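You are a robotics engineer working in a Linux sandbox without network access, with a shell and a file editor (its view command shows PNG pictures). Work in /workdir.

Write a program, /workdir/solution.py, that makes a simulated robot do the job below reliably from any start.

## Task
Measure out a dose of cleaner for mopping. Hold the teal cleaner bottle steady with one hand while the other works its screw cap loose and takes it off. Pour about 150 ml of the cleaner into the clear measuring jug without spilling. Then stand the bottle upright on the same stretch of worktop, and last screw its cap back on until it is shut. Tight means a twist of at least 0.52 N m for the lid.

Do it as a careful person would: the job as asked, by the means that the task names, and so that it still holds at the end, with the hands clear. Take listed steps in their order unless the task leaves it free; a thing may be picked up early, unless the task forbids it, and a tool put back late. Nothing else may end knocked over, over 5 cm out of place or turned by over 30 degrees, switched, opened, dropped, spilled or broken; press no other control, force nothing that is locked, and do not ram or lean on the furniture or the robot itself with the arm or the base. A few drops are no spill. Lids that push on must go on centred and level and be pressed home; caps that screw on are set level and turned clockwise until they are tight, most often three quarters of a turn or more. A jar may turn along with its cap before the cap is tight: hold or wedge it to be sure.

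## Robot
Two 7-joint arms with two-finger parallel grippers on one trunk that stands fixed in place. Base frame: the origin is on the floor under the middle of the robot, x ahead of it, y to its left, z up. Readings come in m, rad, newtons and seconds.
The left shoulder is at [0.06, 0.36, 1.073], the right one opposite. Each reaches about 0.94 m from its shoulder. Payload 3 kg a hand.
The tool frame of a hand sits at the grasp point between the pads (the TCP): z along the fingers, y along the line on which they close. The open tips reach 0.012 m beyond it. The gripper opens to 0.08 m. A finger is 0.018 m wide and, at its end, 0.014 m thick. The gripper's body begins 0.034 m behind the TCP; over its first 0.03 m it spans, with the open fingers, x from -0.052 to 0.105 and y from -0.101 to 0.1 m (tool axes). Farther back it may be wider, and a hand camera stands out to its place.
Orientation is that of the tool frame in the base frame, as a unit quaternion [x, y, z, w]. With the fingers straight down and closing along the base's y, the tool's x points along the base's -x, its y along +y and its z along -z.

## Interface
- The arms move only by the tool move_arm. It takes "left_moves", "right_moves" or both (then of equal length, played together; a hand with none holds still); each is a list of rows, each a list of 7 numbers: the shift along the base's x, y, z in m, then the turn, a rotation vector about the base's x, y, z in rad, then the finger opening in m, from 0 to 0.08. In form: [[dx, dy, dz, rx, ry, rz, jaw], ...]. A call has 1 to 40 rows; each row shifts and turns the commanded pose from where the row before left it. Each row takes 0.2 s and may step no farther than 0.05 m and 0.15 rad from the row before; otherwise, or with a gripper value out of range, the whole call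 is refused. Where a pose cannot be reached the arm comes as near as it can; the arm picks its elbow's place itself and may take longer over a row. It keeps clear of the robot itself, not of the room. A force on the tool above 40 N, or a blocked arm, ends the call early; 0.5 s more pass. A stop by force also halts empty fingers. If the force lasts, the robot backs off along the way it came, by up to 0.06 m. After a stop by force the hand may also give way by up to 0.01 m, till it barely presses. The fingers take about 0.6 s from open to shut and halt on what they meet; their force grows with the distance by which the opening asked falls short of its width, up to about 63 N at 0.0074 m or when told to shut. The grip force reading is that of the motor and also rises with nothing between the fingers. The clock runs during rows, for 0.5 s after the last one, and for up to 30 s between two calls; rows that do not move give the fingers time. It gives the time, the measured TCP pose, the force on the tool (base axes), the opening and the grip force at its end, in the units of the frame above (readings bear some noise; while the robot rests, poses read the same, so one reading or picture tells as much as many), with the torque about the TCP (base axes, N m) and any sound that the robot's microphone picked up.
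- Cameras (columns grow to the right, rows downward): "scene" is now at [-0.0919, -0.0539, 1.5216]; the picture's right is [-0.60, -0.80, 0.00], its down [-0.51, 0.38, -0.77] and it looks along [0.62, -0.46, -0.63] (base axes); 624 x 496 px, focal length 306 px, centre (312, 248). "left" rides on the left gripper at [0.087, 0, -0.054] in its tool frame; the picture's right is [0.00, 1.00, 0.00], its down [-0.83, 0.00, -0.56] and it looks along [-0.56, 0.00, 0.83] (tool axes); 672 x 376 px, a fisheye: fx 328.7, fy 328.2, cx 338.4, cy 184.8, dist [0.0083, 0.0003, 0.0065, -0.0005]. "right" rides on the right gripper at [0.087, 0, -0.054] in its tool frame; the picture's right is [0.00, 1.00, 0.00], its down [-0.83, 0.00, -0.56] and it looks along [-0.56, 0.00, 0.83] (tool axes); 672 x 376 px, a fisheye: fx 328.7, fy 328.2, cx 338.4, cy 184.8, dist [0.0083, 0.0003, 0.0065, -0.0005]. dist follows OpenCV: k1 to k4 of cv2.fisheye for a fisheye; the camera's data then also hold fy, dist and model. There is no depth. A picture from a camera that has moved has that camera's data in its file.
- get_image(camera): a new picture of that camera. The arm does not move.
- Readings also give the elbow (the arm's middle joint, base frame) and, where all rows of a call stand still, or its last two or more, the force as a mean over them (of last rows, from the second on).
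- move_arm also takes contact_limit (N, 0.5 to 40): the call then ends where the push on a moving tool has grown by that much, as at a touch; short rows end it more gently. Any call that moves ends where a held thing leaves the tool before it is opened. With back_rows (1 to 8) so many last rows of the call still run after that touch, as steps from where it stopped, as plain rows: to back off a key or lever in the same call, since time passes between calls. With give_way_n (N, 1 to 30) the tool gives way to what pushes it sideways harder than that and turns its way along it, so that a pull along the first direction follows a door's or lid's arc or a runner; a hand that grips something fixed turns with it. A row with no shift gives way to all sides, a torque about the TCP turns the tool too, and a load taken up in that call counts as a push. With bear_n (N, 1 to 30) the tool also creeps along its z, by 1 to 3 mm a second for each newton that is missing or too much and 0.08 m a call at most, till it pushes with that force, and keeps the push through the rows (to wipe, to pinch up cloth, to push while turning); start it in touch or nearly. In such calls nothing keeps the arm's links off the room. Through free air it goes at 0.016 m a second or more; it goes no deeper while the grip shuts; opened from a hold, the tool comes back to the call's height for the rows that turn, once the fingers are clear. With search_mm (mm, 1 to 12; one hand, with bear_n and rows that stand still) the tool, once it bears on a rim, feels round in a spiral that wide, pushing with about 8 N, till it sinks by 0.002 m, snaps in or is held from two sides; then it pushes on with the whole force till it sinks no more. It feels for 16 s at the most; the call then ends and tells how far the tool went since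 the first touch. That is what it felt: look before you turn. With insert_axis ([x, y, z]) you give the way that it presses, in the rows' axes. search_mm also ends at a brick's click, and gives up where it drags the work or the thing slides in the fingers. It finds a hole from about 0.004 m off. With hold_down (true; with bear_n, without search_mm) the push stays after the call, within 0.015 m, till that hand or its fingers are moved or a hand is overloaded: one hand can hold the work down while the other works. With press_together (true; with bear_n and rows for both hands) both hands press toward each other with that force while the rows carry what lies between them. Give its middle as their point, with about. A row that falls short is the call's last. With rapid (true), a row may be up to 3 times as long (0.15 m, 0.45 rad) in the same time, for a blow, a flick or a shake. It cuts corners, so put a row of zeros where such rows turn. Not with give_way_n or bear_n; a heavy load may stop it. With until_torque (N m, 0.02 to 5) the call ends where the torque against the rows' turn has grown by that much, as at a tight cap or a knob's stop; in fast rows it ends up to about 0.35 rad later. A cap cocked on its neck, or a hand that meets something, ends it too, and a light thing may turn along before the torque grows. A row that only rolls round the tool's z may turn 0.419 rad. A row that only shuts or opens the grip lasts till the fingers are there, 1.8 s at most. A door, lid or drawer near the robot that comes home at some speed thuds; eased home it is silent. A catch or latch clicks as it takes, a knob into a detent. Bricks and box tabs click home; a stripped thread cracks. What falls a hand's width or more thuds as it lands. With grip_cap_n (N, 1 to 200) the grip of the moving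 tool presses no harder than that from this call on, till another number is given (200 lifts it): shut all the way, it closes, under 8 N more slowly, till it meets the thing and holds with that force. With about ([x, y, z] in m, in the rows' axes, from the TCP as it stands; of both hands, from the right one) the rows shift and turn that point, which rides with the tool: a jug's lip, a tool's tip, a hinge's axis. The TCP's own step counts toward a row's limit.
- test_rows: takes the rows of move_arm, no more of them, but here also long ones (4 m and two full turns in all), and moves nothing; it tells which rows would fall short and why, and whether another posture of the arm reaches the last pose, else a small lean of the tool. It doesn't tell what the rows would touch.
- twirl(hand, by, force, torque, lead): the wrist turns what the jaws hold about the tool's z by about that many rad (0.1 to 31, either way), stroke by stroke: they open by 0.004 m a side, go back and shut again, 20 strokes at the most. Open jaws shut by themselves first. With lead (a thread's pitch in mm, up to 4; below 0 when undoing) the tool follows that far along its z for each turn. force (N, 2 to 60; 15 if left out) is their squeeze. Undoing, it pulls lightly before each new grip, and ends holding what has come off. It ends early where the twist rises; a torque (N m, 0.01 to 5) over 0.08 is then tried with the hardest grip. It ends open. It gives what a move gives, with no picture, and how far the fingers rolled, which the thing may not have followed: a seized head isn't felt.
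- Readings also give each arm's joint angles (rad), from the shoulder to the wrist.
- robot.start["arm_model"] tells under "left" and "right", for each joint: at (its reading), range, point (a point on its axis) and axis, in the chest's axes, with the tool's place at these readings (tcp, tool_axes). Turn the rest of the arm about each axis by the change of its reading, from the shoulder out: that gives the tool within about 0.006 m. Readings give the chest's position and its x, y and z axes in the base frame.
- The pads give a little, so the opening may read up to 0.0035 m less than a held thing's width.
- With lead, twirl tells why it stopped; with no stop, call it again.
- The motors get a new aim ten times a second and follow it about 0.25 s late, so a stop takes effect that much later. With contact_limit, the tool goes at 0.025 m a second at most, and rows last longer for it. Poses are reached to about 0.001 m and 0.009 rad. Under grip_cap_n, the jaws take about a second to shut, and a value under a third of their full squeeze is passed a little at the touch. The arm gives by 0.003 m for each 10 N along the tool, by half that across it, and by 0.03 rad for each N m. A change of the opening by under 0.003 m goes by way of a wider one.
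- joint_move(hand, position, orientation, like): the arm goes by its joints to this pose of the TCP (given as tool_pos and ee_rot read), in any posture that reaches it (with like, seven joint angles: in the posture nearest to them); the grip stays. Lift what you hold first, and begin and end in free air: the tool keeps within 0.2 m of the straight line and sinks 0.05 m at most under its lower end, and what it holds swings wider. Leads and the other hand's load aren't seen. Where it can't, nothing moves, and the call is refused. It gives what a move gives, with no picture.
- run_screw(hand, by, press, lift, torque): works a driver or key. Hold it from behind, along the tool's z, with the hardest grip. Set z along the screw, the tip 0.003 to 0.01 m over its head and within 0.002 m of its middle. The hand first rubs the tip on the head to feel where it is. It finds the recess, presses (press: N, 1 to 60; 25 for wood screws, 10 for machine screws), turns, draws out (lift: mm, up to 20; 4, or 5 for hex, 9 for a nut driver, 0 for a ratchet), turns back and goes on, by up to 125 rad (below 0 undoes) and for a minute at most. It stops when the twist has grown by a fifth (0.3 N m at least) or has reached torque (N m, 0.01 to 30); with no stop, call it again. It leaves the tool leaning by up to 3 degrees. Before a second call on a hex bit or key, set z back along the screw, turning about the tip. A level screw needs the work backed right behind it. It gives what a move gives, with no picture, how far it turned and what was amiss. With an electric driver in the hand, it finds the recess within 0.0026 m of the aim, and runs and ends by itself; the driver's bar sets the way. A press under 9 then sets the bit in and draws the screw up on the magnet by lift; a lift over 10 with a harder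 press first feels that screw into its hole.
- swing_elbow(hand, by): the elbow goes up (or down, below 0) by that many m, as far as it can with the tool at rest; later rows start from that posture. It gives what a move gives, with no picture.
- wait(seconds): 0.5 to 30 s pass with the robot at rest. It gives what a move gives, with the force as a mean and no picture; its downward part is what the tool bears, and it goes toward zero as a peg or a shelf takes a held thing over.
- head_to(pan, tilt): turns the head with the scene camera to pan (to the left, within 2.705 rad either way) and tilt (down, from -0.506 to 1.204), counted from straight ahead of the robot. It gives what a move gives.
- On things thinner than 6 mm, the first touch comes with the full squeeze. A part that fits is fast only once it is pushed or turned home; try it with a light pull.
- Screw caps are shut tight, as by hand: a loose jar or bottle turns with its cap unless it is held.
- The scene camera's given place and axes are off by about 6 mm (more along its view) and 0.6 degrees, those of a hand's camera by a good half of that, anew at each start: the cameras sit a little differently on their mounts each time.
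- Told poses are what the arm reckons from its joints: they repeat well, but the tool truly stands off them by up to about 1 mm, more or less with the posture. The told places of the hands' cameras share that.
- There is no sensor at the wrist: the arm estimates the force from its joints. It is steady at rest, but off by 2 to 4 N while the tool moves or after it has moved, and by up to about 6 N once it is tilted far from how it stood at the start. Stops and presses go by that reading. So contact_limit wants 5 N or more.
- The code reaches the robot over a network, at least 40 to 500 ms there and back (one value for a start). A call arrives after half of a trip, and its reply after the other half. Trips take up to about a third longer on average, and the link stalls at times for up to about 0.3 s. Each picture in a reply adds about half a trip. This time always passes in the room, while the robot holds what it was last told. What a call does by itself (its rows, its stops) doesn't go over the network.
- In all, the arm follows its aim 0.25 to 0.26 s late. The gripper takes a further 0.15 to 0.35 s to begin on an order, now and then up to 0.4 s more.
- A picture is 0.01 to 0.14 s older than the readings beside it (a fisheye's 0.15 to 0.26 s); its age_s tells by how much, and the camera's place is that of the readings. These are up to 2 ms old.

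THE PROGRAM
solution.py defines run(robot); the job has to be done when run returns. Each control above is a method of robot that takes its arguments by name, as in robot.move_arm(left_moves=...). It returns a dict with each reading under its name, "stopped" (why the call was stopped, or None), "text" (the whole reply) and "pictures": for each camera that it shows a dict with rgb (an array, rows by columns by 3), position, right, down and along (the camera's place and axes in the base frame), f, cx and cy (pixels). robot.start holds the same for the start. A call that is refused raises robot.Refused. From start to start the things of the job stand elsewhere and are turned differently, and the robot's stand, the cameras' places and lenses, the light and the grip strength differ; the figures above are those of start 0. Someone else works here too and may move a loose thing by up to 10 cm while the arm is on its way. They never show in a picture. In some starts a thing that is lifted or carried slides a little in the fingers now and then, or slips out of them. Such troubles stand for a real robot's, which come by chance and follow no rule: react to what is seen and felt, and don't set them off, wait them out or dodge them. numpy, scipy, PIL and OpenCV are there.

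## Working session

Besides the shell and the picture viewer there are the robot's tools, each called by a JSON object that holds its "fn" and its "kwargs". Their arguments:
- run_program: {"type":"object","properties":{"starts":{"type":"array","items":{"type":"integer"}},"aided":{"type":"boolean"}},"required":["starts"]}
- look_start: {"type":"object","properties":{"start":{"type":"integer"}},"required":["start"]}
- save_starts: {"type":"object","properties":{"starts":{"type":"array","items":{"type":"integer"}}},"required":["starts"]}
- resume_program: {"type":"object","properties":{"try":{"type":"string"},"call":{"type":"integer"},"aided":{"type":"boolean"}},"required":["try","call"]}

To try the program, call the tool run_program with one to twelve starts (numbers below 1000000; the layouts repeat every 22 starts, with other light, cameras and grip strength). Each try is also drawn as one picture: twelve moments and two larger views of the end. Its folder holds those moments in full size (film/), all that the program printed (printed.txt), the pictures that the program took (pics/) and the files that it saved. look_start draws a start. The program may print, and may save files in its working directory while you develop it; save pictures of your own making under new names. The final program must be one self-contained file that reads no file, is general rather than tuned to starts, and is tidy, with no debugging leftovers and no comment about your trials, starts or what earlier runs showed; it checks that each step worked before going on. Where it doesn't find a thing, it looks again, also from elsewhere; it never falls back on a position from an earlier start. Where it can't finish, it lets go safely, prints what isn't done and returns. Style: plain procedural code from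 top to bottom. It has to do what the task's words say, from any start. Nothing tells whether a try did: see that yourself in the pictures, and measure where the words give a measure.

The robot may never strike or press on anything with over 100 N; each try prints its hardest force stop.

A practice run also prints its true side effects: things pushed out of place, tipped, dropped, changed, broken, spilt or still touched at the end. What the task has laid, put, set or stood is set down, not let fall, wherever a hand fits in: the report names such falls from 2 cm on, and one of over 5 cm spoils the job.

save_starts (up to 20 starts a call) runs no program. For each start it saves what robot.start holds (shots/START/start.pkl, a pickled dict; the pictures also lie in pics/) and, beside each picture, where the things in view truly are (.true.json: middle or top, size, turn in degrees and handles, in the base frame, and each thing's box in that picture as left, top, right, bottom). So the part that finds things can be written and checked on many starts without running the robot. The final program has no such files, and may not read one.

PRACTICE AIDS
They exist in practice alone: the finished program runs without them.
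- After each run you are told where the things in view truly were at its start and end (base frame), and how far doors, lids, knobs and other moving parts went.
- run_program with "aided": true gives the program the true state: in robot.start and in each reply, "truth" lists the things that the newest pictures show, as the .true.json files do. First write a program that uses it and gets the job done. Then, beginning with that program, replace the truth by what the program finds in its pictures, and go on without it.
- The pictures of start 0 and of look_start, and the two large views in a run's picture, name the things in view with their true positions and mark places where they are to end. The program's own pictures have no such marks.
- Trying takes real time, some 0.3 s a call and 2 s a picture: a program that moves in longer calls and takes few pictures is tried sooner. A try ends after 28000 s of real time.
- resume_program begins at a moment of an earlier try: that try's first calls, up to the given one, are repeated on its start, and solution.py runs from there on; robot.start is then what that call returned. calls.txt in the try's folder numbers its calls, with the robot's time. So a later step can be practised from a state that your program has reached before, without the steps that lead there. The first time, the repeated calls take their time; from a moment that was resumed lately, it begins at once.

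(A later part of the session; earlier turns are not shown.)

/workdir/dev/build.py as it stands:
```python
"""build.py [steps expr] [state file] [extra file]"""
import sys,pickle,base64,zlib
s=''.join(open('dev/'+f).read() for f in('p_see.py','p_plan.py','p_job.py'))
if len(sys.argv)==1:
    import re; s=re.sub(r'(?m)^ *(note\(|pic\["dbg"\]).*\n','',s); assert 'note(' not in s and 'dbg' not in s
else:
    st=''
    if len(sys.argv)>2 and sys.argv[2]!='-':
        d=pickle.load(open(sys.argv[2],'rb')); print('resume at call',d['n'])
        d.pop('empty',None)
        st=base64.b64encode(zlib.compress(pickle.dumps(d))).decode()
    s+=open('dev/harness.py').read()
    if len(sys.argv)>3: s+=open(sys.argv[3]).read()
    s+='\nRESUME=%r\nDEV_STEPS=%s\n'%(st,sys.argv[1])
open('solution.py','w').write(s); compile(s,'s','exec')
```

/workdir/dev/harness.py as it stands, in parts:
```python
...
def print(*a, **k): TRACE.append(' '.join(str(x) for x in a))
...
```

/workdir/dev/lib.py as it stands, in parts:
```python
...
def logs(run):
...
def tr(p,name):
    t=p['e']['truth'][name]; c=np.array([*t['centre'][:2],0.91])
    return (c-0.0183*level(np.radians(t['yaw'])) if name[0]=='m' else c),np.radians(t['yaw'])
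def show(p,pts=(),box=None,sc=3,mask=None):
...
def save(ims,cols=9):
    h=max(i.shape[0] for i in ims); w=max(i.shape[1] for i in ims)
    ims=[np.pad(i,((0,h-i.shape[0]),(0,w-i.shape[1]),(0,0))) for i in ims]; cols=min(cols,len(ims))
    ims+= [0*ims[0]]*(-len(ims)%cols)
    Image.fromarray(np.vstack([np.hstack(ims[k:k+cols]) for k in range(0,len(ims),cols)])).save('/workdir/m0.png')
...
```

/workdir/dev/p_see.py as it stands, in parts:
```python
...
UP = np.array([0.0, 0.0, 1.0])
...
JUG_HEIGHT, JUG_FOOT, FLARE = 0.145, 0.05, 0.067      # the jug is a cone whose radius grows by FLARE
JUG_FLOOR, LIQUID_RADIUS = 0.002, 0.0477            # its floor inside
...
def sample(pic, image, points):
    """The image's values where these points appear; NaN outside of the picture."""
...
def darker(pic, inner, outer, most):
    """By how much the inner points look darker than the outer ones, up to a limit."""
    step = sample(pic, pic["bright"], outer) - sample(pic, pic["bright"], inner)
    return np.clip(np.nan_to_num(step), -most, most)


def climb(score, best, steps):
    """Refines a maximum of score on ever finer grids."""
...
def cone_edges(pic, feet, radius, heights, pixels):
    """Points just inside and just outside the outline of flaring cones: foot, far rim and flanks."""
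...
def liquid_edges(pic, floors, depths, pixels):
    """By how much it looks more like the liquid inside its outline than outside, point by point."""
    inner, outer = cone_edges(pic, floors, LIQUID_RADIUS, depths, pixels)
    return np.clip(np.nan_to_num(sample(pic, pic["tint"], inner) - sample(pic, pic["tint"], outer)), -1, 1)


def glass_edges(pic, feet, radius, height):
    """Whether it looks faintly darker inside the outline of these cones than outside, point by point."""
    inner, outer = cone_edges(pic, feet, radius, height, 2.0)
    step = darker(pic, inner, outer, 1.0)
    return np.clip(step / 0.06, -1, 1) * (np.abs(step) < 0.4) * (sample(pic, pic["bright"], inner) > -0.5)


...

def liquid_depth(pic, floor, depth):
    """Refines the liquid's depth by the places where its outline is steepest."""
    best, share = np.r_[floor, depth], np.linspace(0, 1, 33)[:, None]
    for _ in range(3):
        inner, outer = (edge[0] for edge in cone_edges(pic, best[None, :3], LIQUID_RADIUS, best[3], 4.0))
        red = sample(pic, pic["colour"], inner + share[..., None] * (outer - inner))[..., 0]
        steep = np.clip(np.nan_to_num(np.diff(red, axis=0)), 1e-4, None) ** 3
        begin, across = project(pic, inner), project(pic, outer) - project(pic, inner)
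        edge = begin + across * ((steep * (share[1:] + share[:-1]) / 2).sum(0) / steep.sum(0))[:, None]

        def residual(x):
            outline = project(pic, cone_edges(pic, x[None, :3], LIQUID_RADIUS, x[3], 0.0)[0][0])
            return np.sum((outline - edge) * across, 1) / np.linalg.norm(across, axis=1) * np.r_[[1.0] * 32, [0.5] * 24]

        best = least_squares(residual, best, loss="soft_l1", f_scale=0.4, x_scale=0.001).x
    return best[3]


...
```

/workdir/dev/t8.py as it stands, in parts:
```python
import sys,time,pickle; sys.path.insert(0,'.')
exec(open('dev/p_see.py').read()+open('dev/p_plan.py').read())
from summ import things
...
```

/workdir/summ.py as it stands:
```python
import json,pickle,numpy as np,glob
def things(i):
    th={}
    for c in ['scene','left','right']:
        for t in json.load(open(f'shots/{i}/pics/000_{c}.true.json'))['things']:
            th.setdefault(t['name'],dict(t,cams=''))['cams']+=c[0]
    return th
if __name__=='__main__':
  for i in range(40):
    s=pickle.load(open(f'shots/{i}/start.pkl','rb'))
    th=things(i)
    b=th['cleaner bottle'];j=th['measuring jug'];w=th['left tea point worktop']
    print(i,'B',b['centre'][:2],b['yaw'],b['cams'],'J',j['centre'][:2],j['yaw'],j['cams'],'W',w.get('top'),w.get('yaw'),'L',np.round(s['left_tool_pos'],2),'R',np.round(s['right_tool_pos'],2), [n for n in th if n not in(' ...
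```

```bash
cd /workdir && for f in t22 j7 j8 dose_check; do echo "== $f"; cat dev/$f.py; done; ls
```

```text
== t22
exec(open('/workdir/dev/lib.py').read())
from summ import things
out={}
for i in sorted(int(d.split('/')[1]) for d in glob.glob('shots/*')):
    s=pickle.load(open(f'shots/{i}/start.pkl','rb')); th=things(i)
    pics={k:develop(p) for k,p in s['pictures'].items()}
    for h in HANDS:
        R=Rotation.from_quat(s[h+'_ee_rot']).as_matrix()
        d,sc=mount_error(pics[h],np.array(s[h+'_tool_pos']),R); pics[h]['position']=pics[h]['position']+R@d*(sc>0.5)
    P=list(pics.values()); foot,yaw=find_bottle(P,CAPPED); corner,ang,fs,es=find_worktop(P,foot)
    places=worktop_places(dict(corner=corner,inward=ang),*grid(np.arange(0.05,0.75,0.005),np.arange(0.05,0.5,0.005)).T)
    places=places[np.linalg.norm(places-foot,axis=1)>0.08]
    true=np.r_[th['measuring jug']['centre'][:2],0.91]-0.0183*level(np.radians(th['measuring jug']['yaw']))
    j,top,riv=find_jug(P,places)
    out[i]=[{k:v for k,v in p.items() if k in('position','right','down','along','f','fy','cx','cy','dist','model','bright')} for p in P],places,true
    if top<0.65 or top-riv<0.2: print(i,i%22,'%.2f %.2f err %.0f'%(top,riv,1e3*np.linalg.norm((j-true)[:2])),['%.2f'%find_jug([p],j+grid([0],[0],[0]))[1] for p in P],flush=True)
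pickle.dump(out,open('/tmp/t22.pkl','wb'))
== j7
exec(open('/workdir/dev/lib.py').read())
old={}; exec(open('dev/p_see_v5.py').read(),old)
rng=np.random.default_rng(0); R=[]
for run in sorted(sum([glob.glob(f'runs/{r}*/log.pkl') for r in sys.argv[1:]],[])):
    name=run.split('/')[1]; L=logs(name); ml=0; true=None
    for p in L.values():
        if 'measuring jug' in p['e']['truth']: true=tr(p,'measuring jug')[0]; break
    K=list(L); sets=[]
    for a,b in zip(K,K[1:]+[None]):
        p=L[a]; w=p['e']['who']
        if w.startswith(('check_bottle','things_moved')) and 'take_hold' in w and b==a+1 and L[b]['e']['who']==w: sets.append(('two',[p,L[b]],0))
        if w.startswith(('check_bottle','things_moved')) and p['e']['cam']=='scene': sets.append(('scene',[p],0))
        if w.startswith(('prepare_pour','carry_to_jug','pour<')) and p['e']['cam']!='scene':
            sets.append(('watch' if ml<15 else 'liquid',[p],ml))
            if w[1]=='o': ml=find_liquid(p,np.r_[true[:2],p['e']['room']['jug'][2]])
    for kind,pics,m in sets:
        t=np.r_[true[:2],pics[0]['e']['room']['jug'][2]]; row=[]
        off=rng.uniform(0.05,0.1)*level(rng.uniform(0,6.3))
        for f in (old['find_jug'],find_jug):
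            near,wide=(t+grid(*[np.arange(-far,far+0.001,0.005)]*2,[0]) for far in (0.02,0.12))
            h,fits,_=f(pics,near,m); j,best,rival=f(pics,wide,m); fk=f(pics,near+off,m)[1]
            row+=[fits,best,rival,fk,np.linalg.norm(h-t),np.linalg.norm(j-t)]
        R.append((kind,name,pics[0]['e']['n'],row))
pickle.dump(R,open('/tmp/j7_%s.pkl'%sys.argv[1],'wb'))
== j8
import pickle,glob,numpy as np
np.set_printoptions(precision=2,suppress=True,linewidth=200)
R=sum([pickle.load(open(f,'rb')) for f in glob.glob('/tmp/j7_*.pkl')],[])
for kind in('two','scene','watch','liquid'):
    A=np.array([r[3] for r in R if r[0]==kind]); print(kind,len(A))
    for tag,X in(('old',A[:,:6]),('new',A[:,6:])):
        print('  ',tag,'fits',np.percentile(X[:,0],[0,2,10,50]),'rival',np.percentile(X[:,2],[50,98,100]),'fake',np.percentile(X[:,3],[50,98,100]),'margin',np.percentile(X[:,0]-X[:,2],[0,2,10,50]),'err',1e3*np.percentile(X[:,4],[50,90,100]),'far wins',np.sum(X[:,5]>0.035))
for k,n,c,r in R:
    r=np.array(r)
    if k in('watch','liquid') and (r[6]<0.65 or r[6]-r[8]<0.2 or r[0]<0.6 or r[11]>0.035): print(k,n,c,r[:4],r[6:10],(1e3*r[[4,5,10,11]]).round())
== dose_check
import sys,json,glob,os,re,numpy as np,cv2
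from PIL import Image
exec(open('solution.py').read().split('# ================= development')[0])
JUG=json.loads(sys.argv[2]); tiles=[]
for s,(x,y,yaw) in JUG.items():
    d='runs/%s_start%s/'%(sys.argv[1],s)
    jug=np.r_[np.array([x,y,0])-0.0183*level(np.radians(yaw))][:3]+[0,0,0.91]
    best=None; seen=[]
    for f in sorted(glob.glob(d+'pics/*.json')):
        p=json.load(open(f))
        if p.get('model')!='fisheye': continue
        p={k:np.array(v) if isinstance(v,list) else v for k,v in p.items()}
        to=jug+0.09*UP-p['position']; far=np.linalg.norm(to)
        if 0.27<far<0.40 and abs(np.arccos(to@p['along']/far)-0.55)<0.06 and abs(to@p['down']/far)<0.06 and p['position'][2]>1.08:
            if any(np.linalg.norm(p['position']-q)<0.001 for q in seen): best=f,p
            seen.append(p['position'])
    f,p=best; p['rgb']=np.array(Image.open(f[:-5]+'.png').convert('RGB'))
    c=project(p,jug+0.02*UP); k=2.6; x0,y0=int(c[0]-80),int(c[1]-75)
    im=cv2.warpAffine(p['rgb'],np.array([[k,0,-k*x0],[0,k,-k*y0]]),(416,340),flags=cv2.INTER_CUBIC)
    im=(255*(im/255.)**0.7).astype(np.uint8)
    face=np.arctan2(*(jug-p['position'])[1::-1])
    # anchor at the near edge of the floor, which shows the cameras' own error
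    for ml,col,a in((0,(255,255,255),face+np.pi+np.linspace(-.9,.9,7)),(120,(255,255,0),face+np.linspace(-1.1,-.45,4)),(150,(0,255,0),face+np.linspace(-.3,.3,4)),(180,(255,0,0),face+np.linspace(.45,1.1,4))):
        h=0.0204*ml/150
        for u in project(p,jug+(JUG_FLOOR+h)*UP+(LIQUID_RADIUS+FLARE*h)*level(a)): cv2.circle(im,tuple(np.round((u-[x0,y0])*k).astype(int)),2,col,-1)
    ml=find_liquid(develop(p),jug)
    cv2.putText(im,'%s %s %.0f'%(s,os.path.basename(f)[:-5],ml),(5,20),0,0.6,(255,0,255),2); tiles.append(im); print(s,os.path.basename(f),round(ml))
while len(tiles)%4: tiles.append(0*tiles[0])
Image.fromarray(np.vstack([np.hstack(tiles[i:i+4]) for i in range(0,len(tiles),4)])).save('m0.png')
dev
m0.png
m1.png
m2.png
m3.png
pics
runs
shots
solution.py
start0
summ.py
```

```bash
cd /workdir && cp dev/p_see.py dev/p_see_v6.py && cp dev/p_job.py dev/p_job_v7.py && python3 - <<'E'
s=open('dev/p_see.py').read()
a=s.index('def glass_edges'); b=s.index('def liquid_depth')
new='''def glass_edges(pic, feet, radius, height, darkest=-0.5):
    """Whether it looks faintly darker inside the outline of these cones than outside, point by point."""
    inner, outer = cone_edges(pic, feet, radius, height, 2.0)
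    step = darker(pic, inner, outer, 1.0)
    return np.clip(step / 0.06, -1, 1) * (np.abs(step) < 0.4) * (sample(pic, pic["bright"], inner) > darkest)


def jug_likeness(pic, feet):
    """A clear jug is darker within its outline, darker still where two walls overlap, and ends at its rim."""
    rim, radius = feet + JUG_HEIGHT * UP, JUG_FOOT + FLARE * JUG_HEIGHT
    outline = glass_edges(pic, feet, JUG_FOOT, JUG_HEIGHT).mean(1)
    far_floor = glass_edges(pic, feet, JUG_FOOT, 0.003)[:, 16:32].mean(1)
    near_rim = glass_edges(pic, rim - 0.002 * UP, radius, 0.002)[:, :16].mean(1)
    above = glass_edges(pic, rim + 0.02 * UP, 0.056, 0.05)[:, 32:].mean(1)
    return outline - 0.45 * (far_floor + near_rim) - 0.2 * above


def find_jug(pics, places, ml=0.0):
    """Of these places, the one where the faint edges of the jug and what is in it show best, and how well.

    In a single picture the jug may stand before something dark, so there only its outline counts.
    """
    def score(spots):
        feet = np.c_[spots, np.full(len(spots), places[0, 2])]
        if len(pics) > 1:
            glass = np.mean([jug_likeness(pic, feet) for pic in pics], 0)
        else:
            glass = glass_edges(pics[0], feet, JUG_FOOT, JUG_HEIGHT, -np.inf).mean(1)
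        if ml < 15:
            return glass
        depth = 1e-6 * ml / (np.pi * LIQUID_RADIUS ** 2)
        return glass + np.mean([liquid_edges(pic, feet + JUG_FLOOR * UP, depth, 4.0) for pic in pics], (0, 2))

    scores = score(places[:, :2])
    best, top = climb(score, places[scores.argmax(), :2], (0.002, 0.0007))
    rival = scores[np.linalg.norm(places[:, :2] - best, axis=1) > 0.04].max(initial=0)
    return np.r_[best, places[0, 2]], top, rival


'''
open('dev/p_see.py','w').write(s[:a]+new+s[b:])
E
cat dev/lib.py; nproc; (time python3 dev/t22.py) 2>&1 | tail -20
```

```text
import sys,time,pickle,glob; sys.path.insert(0,'.')
exec(''.join(open('/workdir/dev/'+f).read() for f in('p_see.py','p_plan.py','p_job.py')).replace('    return best[3]\n','    pic["dbg"] = best[:3], best[3]; return best[3]\n'))
from PIL import Image
np.set_printoptions(precision=4,suppress=True,linewidth=200)
def logs(run):
    L=pickle.load(open(glob.glob(f'/workdir/runs/{run}*/log.pkl')[0],'rb')); out={}
    for e in L:
        p=develop(dict(e['pic'],rgb=cv2.imdecode(e['png'],1))); c=e['cam']
        if c in HANDS:
            tcp=np.array(e['read'][c+'_tool_pos']); R=Rotation.from_quat(e['read'][c+'_ee_rot']).as_matrix()
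            p['position']=p['position']+R@e['mounts'][c]; p['tool']=tcp,R
            if e['cap_in']==c: p['cap']=tcp,R
        p['e']=e; out[e['n']]=p
    return out
def tr(p,name):
    t=p['e']['truth'][name]; c=np.array([*t['centre'][:2],0.91])
    return (c-0.0183*level(np.radians(t['yaw'])) if name[0]=='m' else c),np.radians(t['yaw'])
def show(p,pts=(),box=None,sc=3,mask=None):
    im=p['rgb'].copy()
    if mask is not None: im[mask>0]=im[mask>0]*0.5+np.array([120,0,0])
    x0,y0,x1,y1=box or (0,0,im.shape[1],im.shape[0])
    im=cv2.resize(im[y0:y1,x0:x1],None,fx=sc,fy=sc,interpolation=cv2.INTER_CUBIC)
    for P,col in zip(pts,[(255,0,0),(0,200,0),(255,255,0),(255,0,255),(0,255,255)]*9):
        for u in (project(p,P) if P.shape[-1]==3 else P).reshape(-1,2):
            cv2.circle(im,(int(((u[0]-x0+.5)*sc-.5)*16),int(((u[1]-y0+.5)*sc-.5)*16)),16,col,-1,cv2.LINE_AA,4)
    return im
def save(ims,cols=9):
    h=max(i.shape[0] for i in ims); w=max(i.shape[1] for i in ims)
    ims=[np.pad(i,((0,h-i.shape[0]),(0,w-i.shape[1]),(0,0))) for i in ims]; cols=min(cols,len(ims))
    ims+= [0*ims[0]]*(-len(ims)%cols)
    Image.fromarray(np.vstack([np.hstack(ims[k:k+cols]) for k in range(0,len(ims),cols)])).save('/workdir/m0.png')
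def near_edge(p):
    """independent depth: bright line / step at the near edge of the surface, over the front edge of the floor"""
    f,d=p['dbg']; e=p['position']-f; ring=level(np.arctan2(e[1],e[0])+np.linspace(-0.7,0.7,60))
    hs=np.arange(-0.004,d+0.006,0.0001)
    pts=f+(LIQUID_RADIUS+FLARE*hs[:,None,None])*ring+hs[:,None,None]*UP
    prof=np.nanmean(sample(p,p['colour'].mean(-1),pts),1); g=np.gradient(prof)
    h0=hs[np.argmin(np.where(hs<0.004,g,9))]; w=(np.abs(hs-d)<0.005)&(hs>0.004)
    if not w.any(): return 0,0
    h1=hs[np.argmax(np.where(w,g,-9))]; h2=hs[np.argmax(np.where(w&(hs<h1+0.002),prof,-9))]
    V=lambda h:round(1e6*np.pi*h*(LIQUID_RADIUS+FLARE*h/2)**2)
    return V(h1-h0),V(h2-h0)
2

real	4m2.870s
user	3m42.935s
sys	0m25.685s
```

```bash
cd /workdir && rm -f /tmp/j7_*.pkl; (python3 dev/j7.py 030 & python3 dev/j7.py 037 & wait); python3 dev/j8.py | head -40
```

```text
two 73
   old fits [0.28 0.28 0.37 0.67] rival [0.29 0.45 0.47] fake [0.17 0.44 0.48] margin [0.01 0.11 0.15 0.35] err [ 5.39 12.49 25.43] far wins 0
   new fits [0.28 0.31 0.41 0.81] rival [0.32 0.5  0.51] fake [0.22 0.47 0.54] margin [0.08 0.1  0.19 0.48] err [ 4.83  8.83 18.75] far wins 0
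scene 48
   old fits [0.64 0.65 0.78 0.97] rival [0.49 0.71 0.78] fake [0.24 0.55 0.69] margin [0.07 0.09 0.21 0.47] err [12.97 23.59 27.7 ] far wins 0
   new fits [0.64 0.65 0.78 0.97] rival [0.49 0.71 0.78] fake [0.24 0.55 0.69] margin [0.07 0.09 0.21 0.47] err [12.97 23.59 27.7 ] far wins 0
watch 225
   old fits [0.51 0.61 0.65 0.9 ] rival [0.39 0.46 0.47] fake [0.24 0.44 0.47] margin [0.11 0.19 0.25 0.51] err [ 5.02  9.36 16.09] far wins 0
   new fits [0.51 0.61 0.65 0.9 ] rival [0.39 0.46 0.47] fake [0.24 0.44 0.47] margin [0.11 0.19 0.25 0.51] err [ 5.02  9.36 16.09] far wins 0
liquid 106
   old fits [0.15 1.12 1.38 1.57] rival [0.49 0.65 0.67] fake [0.27 0.6  0.74] margin [-0.18  0.56  0.85  1.09] err [ 4.96  8.55 32.33] far wins 2
   new fits [0.15 1.12 1.38 1.57] rival [0.49 0.65 0.67] fake [0.27 0.6  0.74] margin [-0.18  0.56  0.85  1.09] err [ 4.96  8.55 32.33] far wins 2
watch 030_start207 43 [0.64 0.64 0.42 0.1 ] [0.64 0.64 0.42 0.1 ] [10. 10. 10. 10.]
watch 030_start207 47 [0.65 0.65 0.38 0.1 ] [0.65 0.65 0.38 0.1 ] [9. 9. 9. 9.]
watch 030_start207 53 [0.64 0.64 0.41 0.1 ] [0.64 0.64 0.41 0.1 ] [9. 9. 9. 9.]
watch 030_start207 55 [0.63 0.63 0.39 0.09] [0.63 0.63 0.39 0.09] [11. 11. 11. 11.]
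watch 030_start207 58 [0.64 0.64 0.42 0.34] [0.64 0.64 0.42 0.34] [9. 9. 9. 9.]
watch 030_start207 61 [0.64 0.64 0.41 0.29] [0.64 0.64 0.41 0.29] [9. 9. 9. 9.]
watch 030_start207 67 [0.56 0.56 0.4  0.12] [0.56 0.56 0.4  0.12] [12. 12. 12. 12.]
watch 030_start217 51 [0.64 0.64 0.43 0.22] [0.64 0.64 0.43 0.22] [5. 5. 5. 5.]
watch 030_start221 49 [0.59 0.59 0.47 0.36] [0.59 0.59 0.47 0.36] [7. 7. 7. 7.]
watch 030_start221 54 [0.63 0.63 0.41 0.4 ] [0.63 0.63 0.41 0.4 ] [5. 5. 5. 5.]
watch 030_start221 117 [0.59 0.59 0.46 0.03] [0.59 0.59 0.46 0.03] [4. 4. 4. 4.]
watch 030_start221 121 [0.63 0.63 0.4  0.32] [0.63 0.63 0.4  0.32] [7. 7. 7. 7.]
watch 030_start221 124 [0.63 0.63 0.44 0.4 ] [0.63 0.63 0.44 0.4 ] [7. 7. 7. 7.]
watch 030_start221 129 [0.63 0.63 0.42 0.22] [0.63 0.63 0.42 0.22] [7. 7. 7. 7.]
watch 030_start221 132 [0.64 0.64 0.42 0.43] [0.64 0.64 0.42 0.43] [7. 7. 7. 7.]
watch 030_start221 135 [0.64 0.64 0.42 0.22] [0.64 0.64 0.42 0.22] [7. 7. 7. 7.]
watch 030_start221 138 [0.63 0.63 0.42 0.19] [0.63 0.63 0.42 0.19] [7. 7. 7. 7.]
watch 030_start221 142 [0.57 0.57 0.39 0.41] [0.57 0.57 0.39 0.41] [10. 10. 10. 10.]
liquid 030_start221 164 [0.15 0.59 0.33 0.  ] [0.15 0.59 0.33 0.  ] [ 16. 172.  16. 172.]
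liquid 030_start221 169 [0.22 0.57 0.34 0.5 ] [0.22 0.57 0.34 0.5 ] [ 32. 125.  32. 125.]
watch 037_start309 44 [0.51 0.51 0.4  0.19] [0.51 0.51 0.4  0.19] [16. 16. 16. 16.]
watch 037_start309 51 [0.65 0.65 0.39 0.35] [0.65 0.65 0.39 0.35] [4. 4. 4. 4.]
watch 037_start309 56 [0.65 0.65 0.42 0.01] [0.65 0.65 0.42 0.01] [4. 4. 4. 4.]
watch 037_start309 59 [0.64 0.64 0.4  0.21] [0.64 0.64 0.4  0.21] [3. 3. 3. 3.]
```

```bash
cd /workdir && cat > /tmp/v.py <<'E'
exec(open('/workdir/dev/lib.py').read())
L=logs('030_start221')
for n,p in L.items():
    if 140<n<175: print(n,p['e']['who'],p['e']['cam'],p['e']['room']['jug'], tr(p,'measuring jug')[0] if 'measuring jug' in p['e']['truth'] else None)
save([show(L[n],sc=1) for n in (142,164,169)],3)
E
python3 /tmp/v.py; tail -15 runs/030_start221/printed.txt
```

```text
142 pour<measure_out left [ 0.5936 -0.092   0.9095] [ 0.597  -0.0986  0.91  ]
143 jug_moved<pour<measure_out scene [ 0.5936 -0.092   0.9095] [ 0.597  -0.0986  0.91  ]
144 held_pose<slid_badly<pour<measure_out right [ 0.6936 -0.1977  0.9095] [ 0.597  -0.0986  0.91  ]
146 held_pose<slid_badly<stand_bottle<measure_out right [ 0.6936 -0.1977  0.9095] [ 0.597  -0.0986  0.91  ]
148 held_pose<slid_badly<stand_bottle<measure_out right [ 0.6936 -0.1977  0.9095] [ 0.597  -0.0986  0.91  ]
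153 check_bottle<grip_anew<stand_bottle<measure_out right [ 0.6936 -0.1977  0.9095] [ 0.597  -0.0986  0.91  ]
157 held_pose<grip_body<grip_anew<stand_bottle right [ 0.6936 -0.1977  0.9095] [ 0.597  -0.0986  0.91  ]
161 prepare_pour<measure_out left [ 0.6936 -0.1977  0.9095] [ 0.597  -0.0986  0.91  ]
162 jug_moved<prepare_pour<measure_out scene [ 0.6936 -0.1977  0.9095] [ 0.597  -0.0986  0.91  ]
164 prepare_pour<measure_out left [ 0.8143 -0.267   0.9095] [ 0.597  -0.0986  0.91  ]
165 jug_moved<prepare_pour<measure_out scene [ 0.8143 -0.267   0.9095] [ 0.597  -0.0986  0.91  ]
168 held_pose<slid_badly<carry_to_jug<measure_out right [ 0.8143 -0.267   0.9095] [ 0.6103 -0.1574  0.91  ]
169 carry_to_jug<measure_out left [ 0.8143 -0.267   0.9095] [ 0.6103 -0.1574  0.91  ]
170 jug_moved<carry_to_jug<measure_out scene [ 0.8143 -0.267   0.9095] [ 0.6103 -0.1574  0.91  ]
172 held_pose<slid_badly<stand_bottle<measure_out right [ 0.71   -0.3924  0.9095] [ 0.6103 -0.1574  0.91  ]
174 held_pose<slid_badly<stand_bottle<measure_out right [ 0.71   -0.3924  0.9095] [ 0.6103 -0.1574  0.91  ]
ml [0, 0, 0, 4, 4] | Could not measure out: the jug is not to be seen. Could not pick up cap: it is lost. Could not measure out: found no way to pour into the jug. Could not screw cap on: the cap is not in the hand. Not done: the dose is not measured out. Not done: the cap is not on tight.
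```

View /workdir/m0.png

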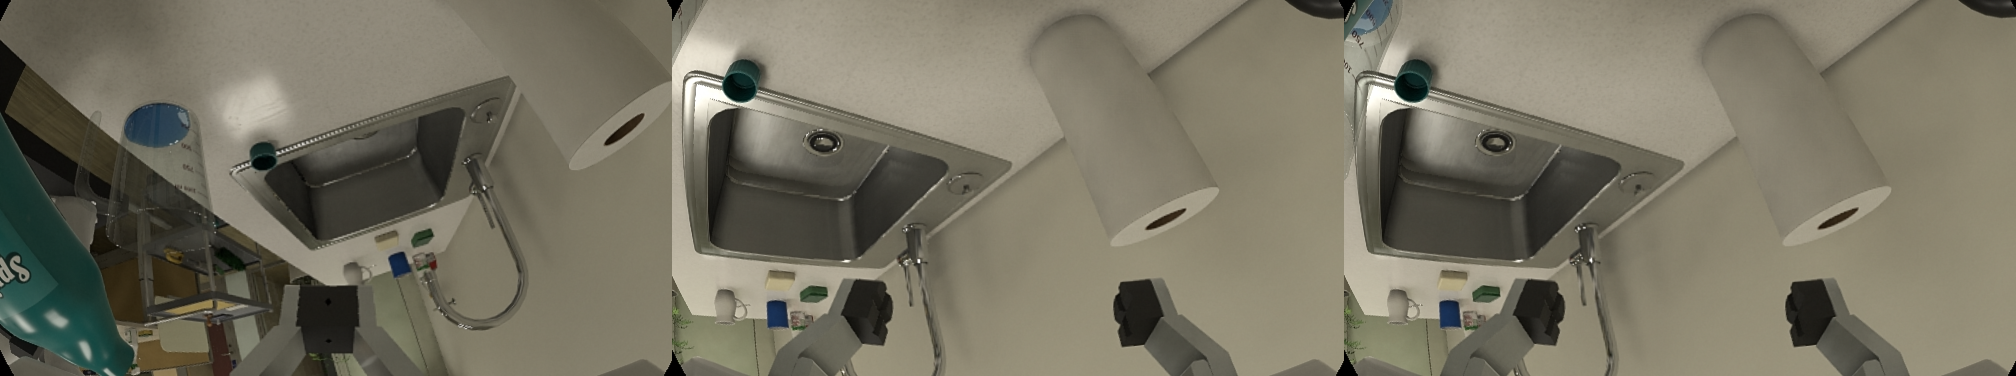

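```bash
cd /workdir && python3 dev/build.py && wc solution.py && awk 'length>120{print FILENAME": "FNR}' solution.py; python3 -m pyflakes solution.py 2>&1 | head; python3 - <<'E'
import re,ast
s=open('/workdir/solution.py').read()
t=ast.parse(s)
names=[n.name for n in t.body if isinstance(n,(ast.FunctionDef,ast.ClassDef))]
for n in t.body:
    if isinstance(n,ast.Assign):
        for x in ast.walk(n.targets[0]):
            if isinstance(x,ast.Name): names.append(x.id)
print([n for n in names if len(re.findall(r'\b'+n+r'\b',s))<2])
print(re.findall(r'(?im)^.*(?:truth|open\(|pickle|debug|trial).*$',s))
E
diff dev/solution_clean_039.py solution.py; cp solution.py dev/solution_clean_042.py; python3 -c "print([(s,s%22) for s in range(5008,5020)])"
```

```text
 1581  9960 75289 solution.py
python3.13: No module named pyflakes
['run']
[]
381a382,398
> def glass_edges(pic, feet, radius, height, darkest=-0.5):
>     """Whether it looks faintly darker inside the outline of these cones than outside, point by point."""
>     inner, outer = cone_edges(pic, feet, radius, height, 2.0)
>     step = darker(pic, inner, outer, 1.0)
>     return np.clip(step / 0.06, -1, 1) * (np.abs(step) < 0.4) * (sample(pic, pic["bright"], inner) > darkest)
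> 
> 
> def jug_likeness(pic, feet):
>     """A clear jug is darker within its outline, darker still where two walls overlap, and ends at its rim."""
>     rim, radius = feet + JUG_HEIGHT * UP, JUG_FOOT + FLARE * JUG_HEIGHT
>     outline = glass_edges(pic, feet, JUG_FOOT, JUG_HEIGHT).mean(1)
>     far_floor = glass_edges(pic, feet, JUG_FOOT, 0.003)[:, 16:32].mean(1)
>     near_rim = glass_edges(pic, rim - 0.002 * UP, radius, 0.002)[:, :16].mean(1)
>     above = glass_edges(pic, rim + 0.02 * UP, 0.056, 0.05)[:, 32:].mean(1)
>     return outline - 0.45 * (far_floor + near_rim) - 0.2 * above
> 
> 
383c400,403
<     """Of these places, the one where the faint outline of the jug and what is in it show best, and how well."""
---
>     """Of these places, the one where the faint edges of the jug and what is in it show best, and how well.
> 
>     In a single picture the jug may stand before something dark, so there only its outline counts.
>     """
386,387c406,409
<         contrasts = [darker(pic, *cone_edges(pic, feet, JUG_FOOT, JUG_HEIGHT, 2.0), 1.0) for pic in pics]
<         glass = np.mean([np.clip(c / 0.06, -1, 1) * (np.abs(c) < 0.4) for c in contrasts], (0, 2))
---
>         if len(pics) > 1:
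>             glass = np.mean([jug_likeness(pic, feet) for pic in pics], 0)
>         else:
>             glass = glass_edges(pics[0], feet, JUG_FOOT, JUG_HEIGHT, -np.inf).mean(1)
584c606
<     Without start, each way is tried from several postures.
---
>     Without start, each way is tried from several postures. An arm that is a little cramped at start may stay so.
585a608
>     grace = 0.0 if start is None else np.clip(0.01 - clearance(room, arm_balls(arm, start)), 0, 0.025)
588c611
<     rough = costs + cramped(clearance(room, hand_balls(tcps, axes), bottle, other_arm).min(1))
---
>     rough = costs + cramped(clearance(room, hand_balls(tcps, axes), bottle, other_arm).min(1) + grace)
606c629
<         cost = strain(arm, q) + cramped(np.minimum(clearance(room, balls, bottle, other_arm), fellow))
---
>         cost = strain(arm, q) + cramped(np.minimum(clearance(room, balls, bottle, other_arm) + grace, fellow))
971c994
< def check_bottle(job, *cameras):
---
> def check_bottle(job, pics):
975c998
<     found = find_bottle(look(job, *cameras), shape, last) or find_bottle(look(job, "scene", *HANDS), shape, last)
---
>     found = find_bottle(pics, shape, last) or find_bottle(look(job, "scene", *HANDS), shape, last)
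982,983c1005,1006
< def jug_moved(job, pic):
<     """Finds the jug anew in this picture, or else with the head, and tells whether it has been moved."""
---
> def jug_seen(job, pics):
>     """The jug's place in these pictures and whether it has been moved there; None if they leave it in doubt."""
986,995c1009,1030
<     for _ in range(2):
<         (here, fits, _), (there, best, rival) = (find_jug([pic], places, job.poured) for places in (near, wide))
<         if fits > max(0.35, best - 0.1):
<             job.room["jug"] = (last + here) / 2
<             return False
<         if best > max(0.5, rival + 0.08):
<             job.room["jug"] = there
<             return True
<         pic = look(job, "scene")[0]
<     raise Trouble("the jug is not to be seen")
---
>     (here, fits, _), (there, best, rival) = (find_jug(pics, places, job.poured) for places in (near, wide))
>     if fits > max(0.35, best - 0.1):
>         return (last + here) / 2, False
>     return (there, True) if best > max(0.5, rival + 0.08) else None
> 
> 
> def jug_moved(job, pic):
>     """Finds the jug anew in this picture, or else with the head, and tells whether it has been moved."""
>     found = jug_seen(job, [pic]) or jug_seen(job, look(job, "scene"))
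>     if not found:
>         raise Trouble("the jug is not to be seen")
>     job.room["jug"], moved = found
>     return moved
> 
> 
> def things_moved(job, *cameras):
>     """Finds the standing bottle anew and tells whether it, or the jug if that shows, has been moved."""
>     pics = look(job, *cameras)
>     place, moved = jug_seen(job, pics) or (None, False)
>     if moved:
>         job.room["jug"] = place
>     return check_bottle(job, pics) > 0.015 or moved
1085c1120
<     if check_bottle(job, hand, "scene") > 0.015:
---
>     if things_moved(job, hand, "scene"):
1100c1135
<     check_bottle(job, hand, "scene")
---
>     check_bottle(job, look(job, hand, "scene"))
1119c1154
<     """Brings one hand over the bottle and the other one beside it, and finds it anew."""
---
>     """Brings one hand over the bottle and the other one beside it; False if something is moved meanwhile."""
1122a1158,1159
>     if things_moved(job, capper, "scene"):
>         return False
1124c1161
<     check_bottle(job, capper, holder)
---
>     return not things_moved(job, capper, holder)
1133,1135c1170,1172
<             continue
<         close_in(job)
<         if in_place(job) and grip_body(job):
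---
>         elif not close_in(job):
>             job.plan = plans(job)[0]
>         elif in_place(job) and grip_body(job):
1293c1330
<         off = check_bottle(job, holder)
---
>         off = check_bottle(job, look(job, holder))
1403,1404c1440
<         close_in(job)
<         if grip_body(job):
---
>         if close_in(job) and grip_body(job):
1517c1553
<     check_bottle(job, *HANDS)
---
>     check_bottle(job, look(job, *HANDS))
[(5008, 14), (5009, 15), (5010, 16), (5011, 17), (5012, 18), (5013, 19), (5014, 20), (5015, 21), (5016, 0), (5017, 1), (5018, 2), (5019, 3)]
```

{"fn": "run_program", "kwargs": {"starts": [5008,5009,5010,5011,5012,5013,5014,5015,5016,5017,5018,5019]}}

```text
start 5008: the program ran to its end; ended at 289 s after 118 calls; force stops 0; side effects: none; picture: runs/043_start5008/film.png
truly, at the start (base frame, m): cleaner bottle middle [0.586, 0.273, 1.034], turned 108.0 degrees; measuring jug middle [0.603, -0.157, 0.982], turned 98.0 degrees; left tea point worktop top [0.838, 0.072, 0.91], turned -90.0 degrees; lid middle [0.586, 0.273, 1.149], turned 108.0 degrees; kettle lid middle [0.919, 0.187, 1.125], turned to -0.0 degrees (shut 0.0, open 82.0)
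truly, at the end (base frame, m): cleaner bottle middle [0.609, 0.033, 1.034], turned 177.0 degrees; measuring jug middle [0.603, -0.157, 0.982], turned 98.0 degrees; lid middle [0.609, 0.033, 1.15], turned -47.0 degrees; kettle switch middle [0.821, 0.135, 0.948], turned to 0.0 degrees (shut 0.0, open 14.0); kettle lid middle [0.919, 0.187, 1.125], turned to -0.0 degrees (shut 0.0, open 82.0); kettle middle [0.918, 0.159, 1.024], turned -90.0 degrees
truly, parts that move: kettle lid turns from 0 (shut) to 82 (open) degrees: -0 at the start, -0 to -0 on the way, -0 at the end; kettle switch turns from 0 (shut) to 14 (open) degrees: 0 at the start, 0 to 0 on the way, 0 at the end
The jug holds about 150 ml of cleaner.

start 5009: the program ran to its end; ended at 365 s after 143 calls; force stops 0; side effects: none; picture: runs/043_start5009/film.png
truly, at the start (base frame, m): cleaner bottle middle [0.595, 0.021, 1.034], turned 68.0 degrees; measuring jug middle [0.727, -0.209, 0.982], turned 92.0 degrees; left tea point worktop top [0.838, 0.122, 0.91], turned -90.0 degrees; lid middle [0.595, 0.021, 1.149], turned 68.0 degrees
truly, at the end (base frame, m): cleaner bottle middle [0.611, -0.035, 1.034], turned 32.0 degrees; measuring jug middle [0.727, -0.209, 0.982], turned 92.0 degrees; left tea point worktop top [0.838, 0.122, 0.91], turned -90.0 degrees; lid middle [0.611, -0.035, 1.149], turned 97.0 degrees; kettle switch middle [0.821, 0.185, 0.948], turned to 0.0 degrees (shut 0.0, open 14.0); kitchen roll middle [0.968, -0.098, 1.025], turned 180.0 degrees; kettle lid middle [0.919, 0.237, 1.125], turned to -0.0 degrees (shut 0.0, open 82.0)
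truly, parts that move: kettle switch turns from 0 (shut) to 14 (open) degrees: 0 at the start, 0 to 0 on the way, 0 at the end; kettle lid turns from 0 (shut) to 82 (open) degrees: -0 at the start, -0 to -0 on the way, -0 at the end
The jug holds about 153 ml of cleaner.

start 5010: the program ran to its end; ended at 319 s after 116 calls; force stops 0; side effects: none; picture: runs/043_start5010/film.png
truly, at the start (base frame, m): cleaner bottle middle [0.629, -0.018, 1.034], turned -135.0 degrees; measuring jug middle [0.885, -0.165, 0.982], turned -154.0 degrees; left tea point worktop top [0.838, 0.123, 0.91], turned -90.0 degrees; lid middle [0.629, -0.018, 1.149], turned -135.0 degrees
truly, at the end (base frame, m): cleaner bottle middle [0.691, -0.063, 1.034], turned -139.0 degrees; measuring jug middle [0.885, -0.165, 0.982], turned -154.0 degrees; left tea point worktop top [0.838, 0.123, 0.91], turned -90.0 degrees; lid middle [0.691, -0.063, 1.15], turned -29.0 degrees; kettle lid middle [0.919, 0.237, 1.125], turned to -0.0 degrees (shut 0.0, open 82.0); kettle switch middle [0.821, 0.185, 0.948], turned to 0.0 degrees (shut 0.0, open 14.0); kitchen roll middle [1.067, -0.098, 1.025], turned -180.0 degrees; kettle middle [0.918, 0.209, 1.024], turned -90.0 degrees
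truly, parts that move: kettle switch turns from 0 (shut) to 14 (open) degrees: 0 at the start, 0 to 0 on the way, 0 at the end; kettle lid turns from 0 (shut) to 82 (open) degrees: -0 at the start, -0 to -0 on the way, -0 at the end; tap spout turns from 0 (shut) to 60 (open) degrees: 0 at the start, 0 to 0 on the way, 0 at the end
The jug holds about 151 ml of cleaner.

start 5011: the program ran to its end; ended at 300 s after 119 calls; force stops 0; side effects: none; picture: runs/043_start5011/film.png
truly, at the start (base frame, m): cleaner bottle middle [0.692, 0.159, 1.034], turned 142.0 degrees; measuring jug middle [0.86, -0.229, 0.982], turned 9.0 degrees; left tea point worktop top [0.838, 0.072, 0.91], turned -90.0 degrees; lid middle [0.692, 0.159, 1.149], turned 142.0 degrees; kettle lid middle [0.919, 0.187, 1.125], turned to -0.0 degrees (shut 0.0, open 82.0)
truly, at the end (base frame, m): cleaner bottle middle [0.696, -0.079, 1.034], turned -147.0 degrees; measuring jug middle [0.86, -0.229, 0.982], turned 9.0 degrees; left tea point worktop top [0.838, 0.072, 0.91], turned -90.0 degrees; lid middle [0.696, -0.079, 1.15], turned -1.0 degrees; kettle switch middle [0.821, 0.135, 0.948], turned to 0.0 degrees (shut 0.0, open 14.0); kettle lid middle [0.919, 0.187, 1.125], turned to -0.0 degrees (shut 0.0, open 82.0); kitchen roll middle [1.008, -0.021, 1.025], turned -180.0 degrees; kettle middle [0.918, 0.159, 1.024], turned -90.0 degrees
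truly, parts that move: kettle lid turns from 0 (shut) to 82 (open) degrees: -0 at the start, -0 to -0 on the way, -0 at the end; kettle switch turns from 0 (shut) to 14 (open) degrees: 0 at the start, 0 to 0 on the way, 0 at the end; tap spout turns from 0 (shut) to 60 (open) degrees: 0 at the start, 0 to 0 on the way, 0 at the end
The jug holds about 154 ml of cleaner.

start 5012: the program ran to its end; ended at 321 s after 116 calls; force stops 0; side effects: none; picture: runs/043_start5012/film.png
truly, at the start (base frame, m): cleaner bottle middle [0.576, 0.399, 1.034], turned 5.0 degrees; measuring jug middle [0.756, -0.146, 0.982], turned -46.0 degrees; left tea point worktop top [0.838, 0.123, 0.91], turned -90.0 degrees; lid middle [0.576, 0.399, 1.149], turned 5.0 degrees
truly, at the end (base frame, m): cleaner bottle middle [0.614, 0.046, 1.034], turned 27.0 degrees; measuring jug middle [0.756, -0.146, 0.982], turned -46.0 degrees; left tea point worktop top [0.838, 0.123, 0.91], turned -90.0 degrees; lid middle [0.614, 0.046, 1.149], turned 108.0 degrees; kettle switch middle [0.821, 0.185, 0.948], turned to 0.0 degrees (shut 0.0, open 14.0); kettle lid middle [0.919, 0.237, 1.125], turned to -0.0 degrees (shut 0.0, open 82.0); kettle middle [0.918, 0.209, 1.024], turned -90.0 degrees; kitchen roll middle [1.008, 0.006, 1.025], turned -180.0 degrees
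truly, parts that move: kettle lid turns from 0 (shut) to 82 (open) degrees: -0 at the start, -0 to -0 on the way, -0 at the end; kettle switch turns from 0 (shut) to 14 (open) degrees: 0 at the start, 0 to 0 on the way, 0 at the end
The jug holds about 150 ml of cleaner.

start 5013: the program ran to its end; ended at 298 s after 119 calls; force stops 0; side effects: none; picture: runs/043_start5013/film.png
truly, at the start (base frame, m): cleaner bottle middle [0.617, 0.212, 1.034], turned -160.0 degrees; measuring jug middle [0.702, -0.018, 0.982], turned 132.0 degrees; left tea point worktop top [0.838, 0.122, 0.91], turned -90.0 degrees; lid middle [0.617, 0.212, 1.149], turned -160.0 degrees
truly, at the end (base frame, m): cleaner bottle middle [0.613, 0.144, 1.034], turned 139.0 degrees; measuring jug middle [0.702, -0.018, 0.982], turned 132.0 degrees; left tea point worktop top [0.838, 0.122, 0.91], turned -90.0 degrees; lid middle [0.613, 0.144, 1.15], turned -152.0 degrees; kettle switch middle [0.821, 0.185, 0.948], turned to 0.0 degrees (shut 0.0, open 14.0); kettle lid middle [0.919, 0.237, 1.125], turned to -0.0 degrees (shut 0.0, open 82.0); kettle middle [0.918, 0.209, 1.024], turned -90.0 degrees; kettle base middle [0.918, 0.24, 0.921], turned -90.0 degrees
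truly, parts that move: kettle lid turns from 0 (shut) to 82 (open) degrees: -0 at the start, -0 to -0 on the way, -0 at the end; kettle switch turns from 0 (shut) to 14 (open) degrees: 0 at the start, 0 to 0 on the way, 0 at the end
The jug holds about 150 ml of cleaner.

start 5014: the program ran to its end; ended at 312 s after 133 calls; force stops 0; side effects: none; picture: runs/043_start5014/film.png
truly, at the start (base frame, m): cleaner bottle middle [0.634, 0.245, 1.034], turned 41.0 degrees; measuring jug middle [0.812, -0.106, 0.982], turned 13.0 degrees; left tea point worktop top [0.838, 0.072, 0.91], turned -90.0 degrees; lid middle [0.634, 0.245, 1.149], turned 41.0 degrees
truly, at the end (base frame, m): cleaner bottle middle [0.653, -0.005, 1.034], turned 39.0 degrees; measuring jug middle [0.812, -0.106, 0.982], turned 13.0 degrees; left tea point worktop top [0.838, 0.072, 0.91], turned -90.0 degrees; lid middle [0.653, -0.005, 1.149], turned 137.0 degrees; kettle switch middle [0.821, 0.135, 0.948], turned to 0.0 degrees (shut 0.0, open 14.0); kettle lid middle [0.919, 0.187, 1.125], turned to -0.0 degrees (shut 0.0, open 82.0); kettle middle [0.918, 0.159, 1.024], turned -90.0 degrees; kitchen roll middle [1.008, -0.18, 1.025], turned 180.0 degrees
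truly, parts that move: kettle lid turns from 0 (shut) to 82 (open) degrees: -0 at the start, -0 to -0 on the way, -0 at the end; kettle switch turns from 0 (shut) to 14 (open) degrees: 0 at the start, 0 to 0 on the way, 0 at the end
The jug holds about 149 ml of cleaner.

start 5015: the program ran to its end; ended at 344 s after 146 calls; force stops 0; side effects: none; picture: runs/043_start5015/film.png
truly, at the start (base frame, m): cleaner bottle middle [0.681, 0.34, 1.034], turned -170.0 degrees; measuring jug middle [0.614, -0.147, 0.982], turned -34.0 degrees; left tea point worktop top [0.838, 0.122, 0.91], turned -90.0 degrees; lid middle [0.681, 0.34, 1.149], turned -170.0 degrees; kettle lid middle [0.919, 0.237, 1.125], turned to -0.0 degrees (shut 0.0, open 82.0)
truly, at the end (base frame, m): cleaner bottle middle [0.623, 0.078, 1.034], turned 180.0 degrees; measuring jug middle [0.614, -0.147, 0.982], turned -34.0 degrees; left tea point worktop top [0.838, 0.122, 0.91], turned -90.0 degrees; lid middle [0.623, 0.078, 1.149], turned -37.0 degrees; kettle switch middle [0.821, 0.185, 0.948], turned to 0.0 degrees (shut 0.0, open 14.0); kettle lid middle [0.919, 0.237, 1.125], turned to -0.0 degrees (shut 0.0, open 82.0); kitchen roll middle [0.863, -0.098, 1.025], turned 180.0 degrees; kettle middle [0.918, 0.209, 1.024], turned -90.0 degrees; kettle base middle [0.918, 0.24, 0.921], turned -90.0 degrees
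truly, parts that move: kettle lid turns from 0 (shut) to 82 (open) degrees: -0 at the start, -0 to -0 on the way, -0 at the end; kettle switch turns from 0 (shut) to 14 (open) degrees: 0 at the start, 0 to 0 on the way, 0 at the end
The jug holds about 151 ml of cleaner.

start 5016: the program ran to its end; ended at 282 s after 109 calls; force stops 0; side effects: none; picture: runs/043_start5016/film.png
truly, at the start (base frame, m): cleaner bottle middle [0.555, -0.268, 1.034], turned -58.0 degrees; measuring jug middle [0.499, -0.516, 0.982], turned 47.0 degrees; left tea point worktop top [0.644, -0.541, 0.91], turned -135.0 degrees; lid middle [0.555, -0.268, 1.149], turned -58.0 degrees
truly, at the end (base frame, m): cleaner bottle middle [0.56, -0.301, 1.034], turned -4.0 degrees; measuring jug middle [0.499, -0.516, 0.982], turned 47.0 degrees; left tea point worktop top [0.644, -0.541, 0.91], turned -135.0 degrees; lid middle [0.56, -0.301, 1.15], turned 79.0 degrees; kettle switch middle [0.676, -0.485, 0.948], turned to 0.0 degrees (shut 0.0, open 14.0); kettle lid middle [0.782, -0.517, 1.125], turned to -0.0 degrees (shut 0.0, open 82.0); kettle middle [0.762, -0.537, 1.024], turned -135.0 degrees; kettle base middle [0.784, -0.514, 0.921], turned -135.0 degrees
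truly, parts that move: kettle lid turns from 0 (shut) to 82 (open) degrees: -0 at the start, -0 to -0 on the way, -0 at the end; kettle switch turns from 0 (shut) to 14 (open) degrees: 0 at the start, 0 to 0 on the way, 0 at the end
The jug holds about 151 ml of cleaner.

start 5017: the program ran to its end; ended at 348 s after 119 calls; force stops 0; side effects: none; picture: runs/043_start5017/film.png
truly, at the start (base frame, m): cleaner bottle middle [0.597, 0.348, 1.034], turned -119.0 degrees; measuring jug middle [0.592, -0.081, 0.982], turned 106.0 degrees; left tea point worktop top [0.838, 0.172, 0.91], turned -90.0 degrees; lid middle [0.597, 0.348, 1.149], turned -119.0 degrees
truly, at the end (base frame, m): cleaner bottle middle [0.616, 0.123, 1.034], turned 156.0 degrees; measuring jug middle [0.592, -0.081, 0.982], turned 106.0 degrees; left tea point worktop top [0.838, 0.172, 0.91], turned -90.0 degrees; lid middle [0.616, 0.123, 1.149], turned -110.0 degrees; kettle switch middle [0.822, 0.235, 0.948], turned to 0.0 degrees (shut 0.0, open 14.0); kettle lid middle [0.919, 0.287, 1.125], turned to -0.0 degrees (shut 0.0, open 82.0); kettle middle [0.918, 0.259, 1.024], turned -90.0 degrees; kettle base middle [0.918, 0.29, 0.921], turned -90.0 degrees
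truly, parts that move: kettle lid turns from 0 (shut) to 82 (open) degrees: -0 at the start, -0 to -0 on the way, -0 at the end; kettle switch turns from 0 (shut) to 14 (open) degrees: 0 at the start, 0 to 0 on the way, 0 at the end
The jug holds about 153 ml of cleaner.

start 5018: the program ran to its end; ended at 349 s after 129 calls; force stops 0; side effects: none; picture: runs/043_start5018/film.png
truly, at the start (base frame, m): cleaner bottle middle [0.609, 0.297, 1.034], turned 68.0 degrees; measuring jug middle [0.678, -0.018, 0.982], turned -173.0 degrees; left tea point worktop top [0.838, 0.172, 0.91], turned -90.0 degrees; lid middle [0.609, 0.297, 1.149], turned 68.0 degrees
truly, at the end (base frame, m): cleaner bottle middle [0.705, 0.224, 1.034], turned -8.0 degrees; measuring jug middle [0.678, -0.018, 0.982], turned -173.0 degrees; left tea point worktop top [0.838, 0.172, 0.91], turned -90.0 degrees; lid middle [0.705, 0.224, 1.15], turned -103.0 degrees; kettle switch middle [0.821, 0.235, 0.948], turned to 0.0 degrees (shut 0.0, open 14.0); kettle lid middle [0.919, 0.287, 1.125], turned to -0.0 degrees (shut 0.0, open 82.0); kettle middle [0.918, 0.259, 1.024], turned -90.0 degrees; kettle base middle [0.918, 0.29, 0.921], turned -90.0 degrees
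truly, parts that move: kettle lid turns from 0 (shut) to 82 (open) degrees: -0 at the start, -0 to -0 on the way, -0 at the end; kettle switch turns from 0 (shut) to 14 (open) degrees: 0 at the start, 0 to 0 on the way, 0 at the end
The jug holds about 151 ml of cleaner.

start 5019: the program ran to its end; ended at 384 s after 145 calls; force stops 0; side effects: none; picture: runs/043_start5019/film.png
truly, at the start (base frame, m): cleaner bottle middle [0.677, 0.274, 1.034], turned -63.0 degrees; measuring jug middle [0.805, -0.14, 0.982], turned 169.0 degrees; left tea point worktop top [0.888, 0.072, 0.91], turned -90.0 degrees; lid middle [0.677, 0.274, 1.149], turned -63.0 degrees
truly, at the end (base frame, m): cleaner bottle middle [0.651, -0.008, 1.034], turned -130.0 degrees; measuring jug middle [0.805, -0.14, 0.982], turned 169.0 degrees; left tea point worktop top [0.888, 0.072, 0.91], turned -90.0 degrees; lid middle [0.651, -0.008, 1.149], turned 3.0 degrees; kettle switch middle [0.871, 0.135, 0.948], turned to 0.0 degrees (shut 0.0, open 14.0); kettle lid middle [0.969, 0.187, 1.125], turned to -0.0 degrees (shut 0.0, open 82.0); kitchen roll middle [0.978, -0.148, 1.025], turned 180.0 degrees; kettle middle [0.968, 0.159, 1.024], turned -90.0 degrees
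truly, parts that move: kettle lid turns from 0 (shut) to 82 (open) degrees: -0 at the start, -0 to -0 on the way, -0 at the end; kettle switch turns from 0 (shut) to 14 (open) degrees: 0 at the start, 0 to 0 on the way, 0 at the end
The jug holds about 151 ml of cleaner.
```

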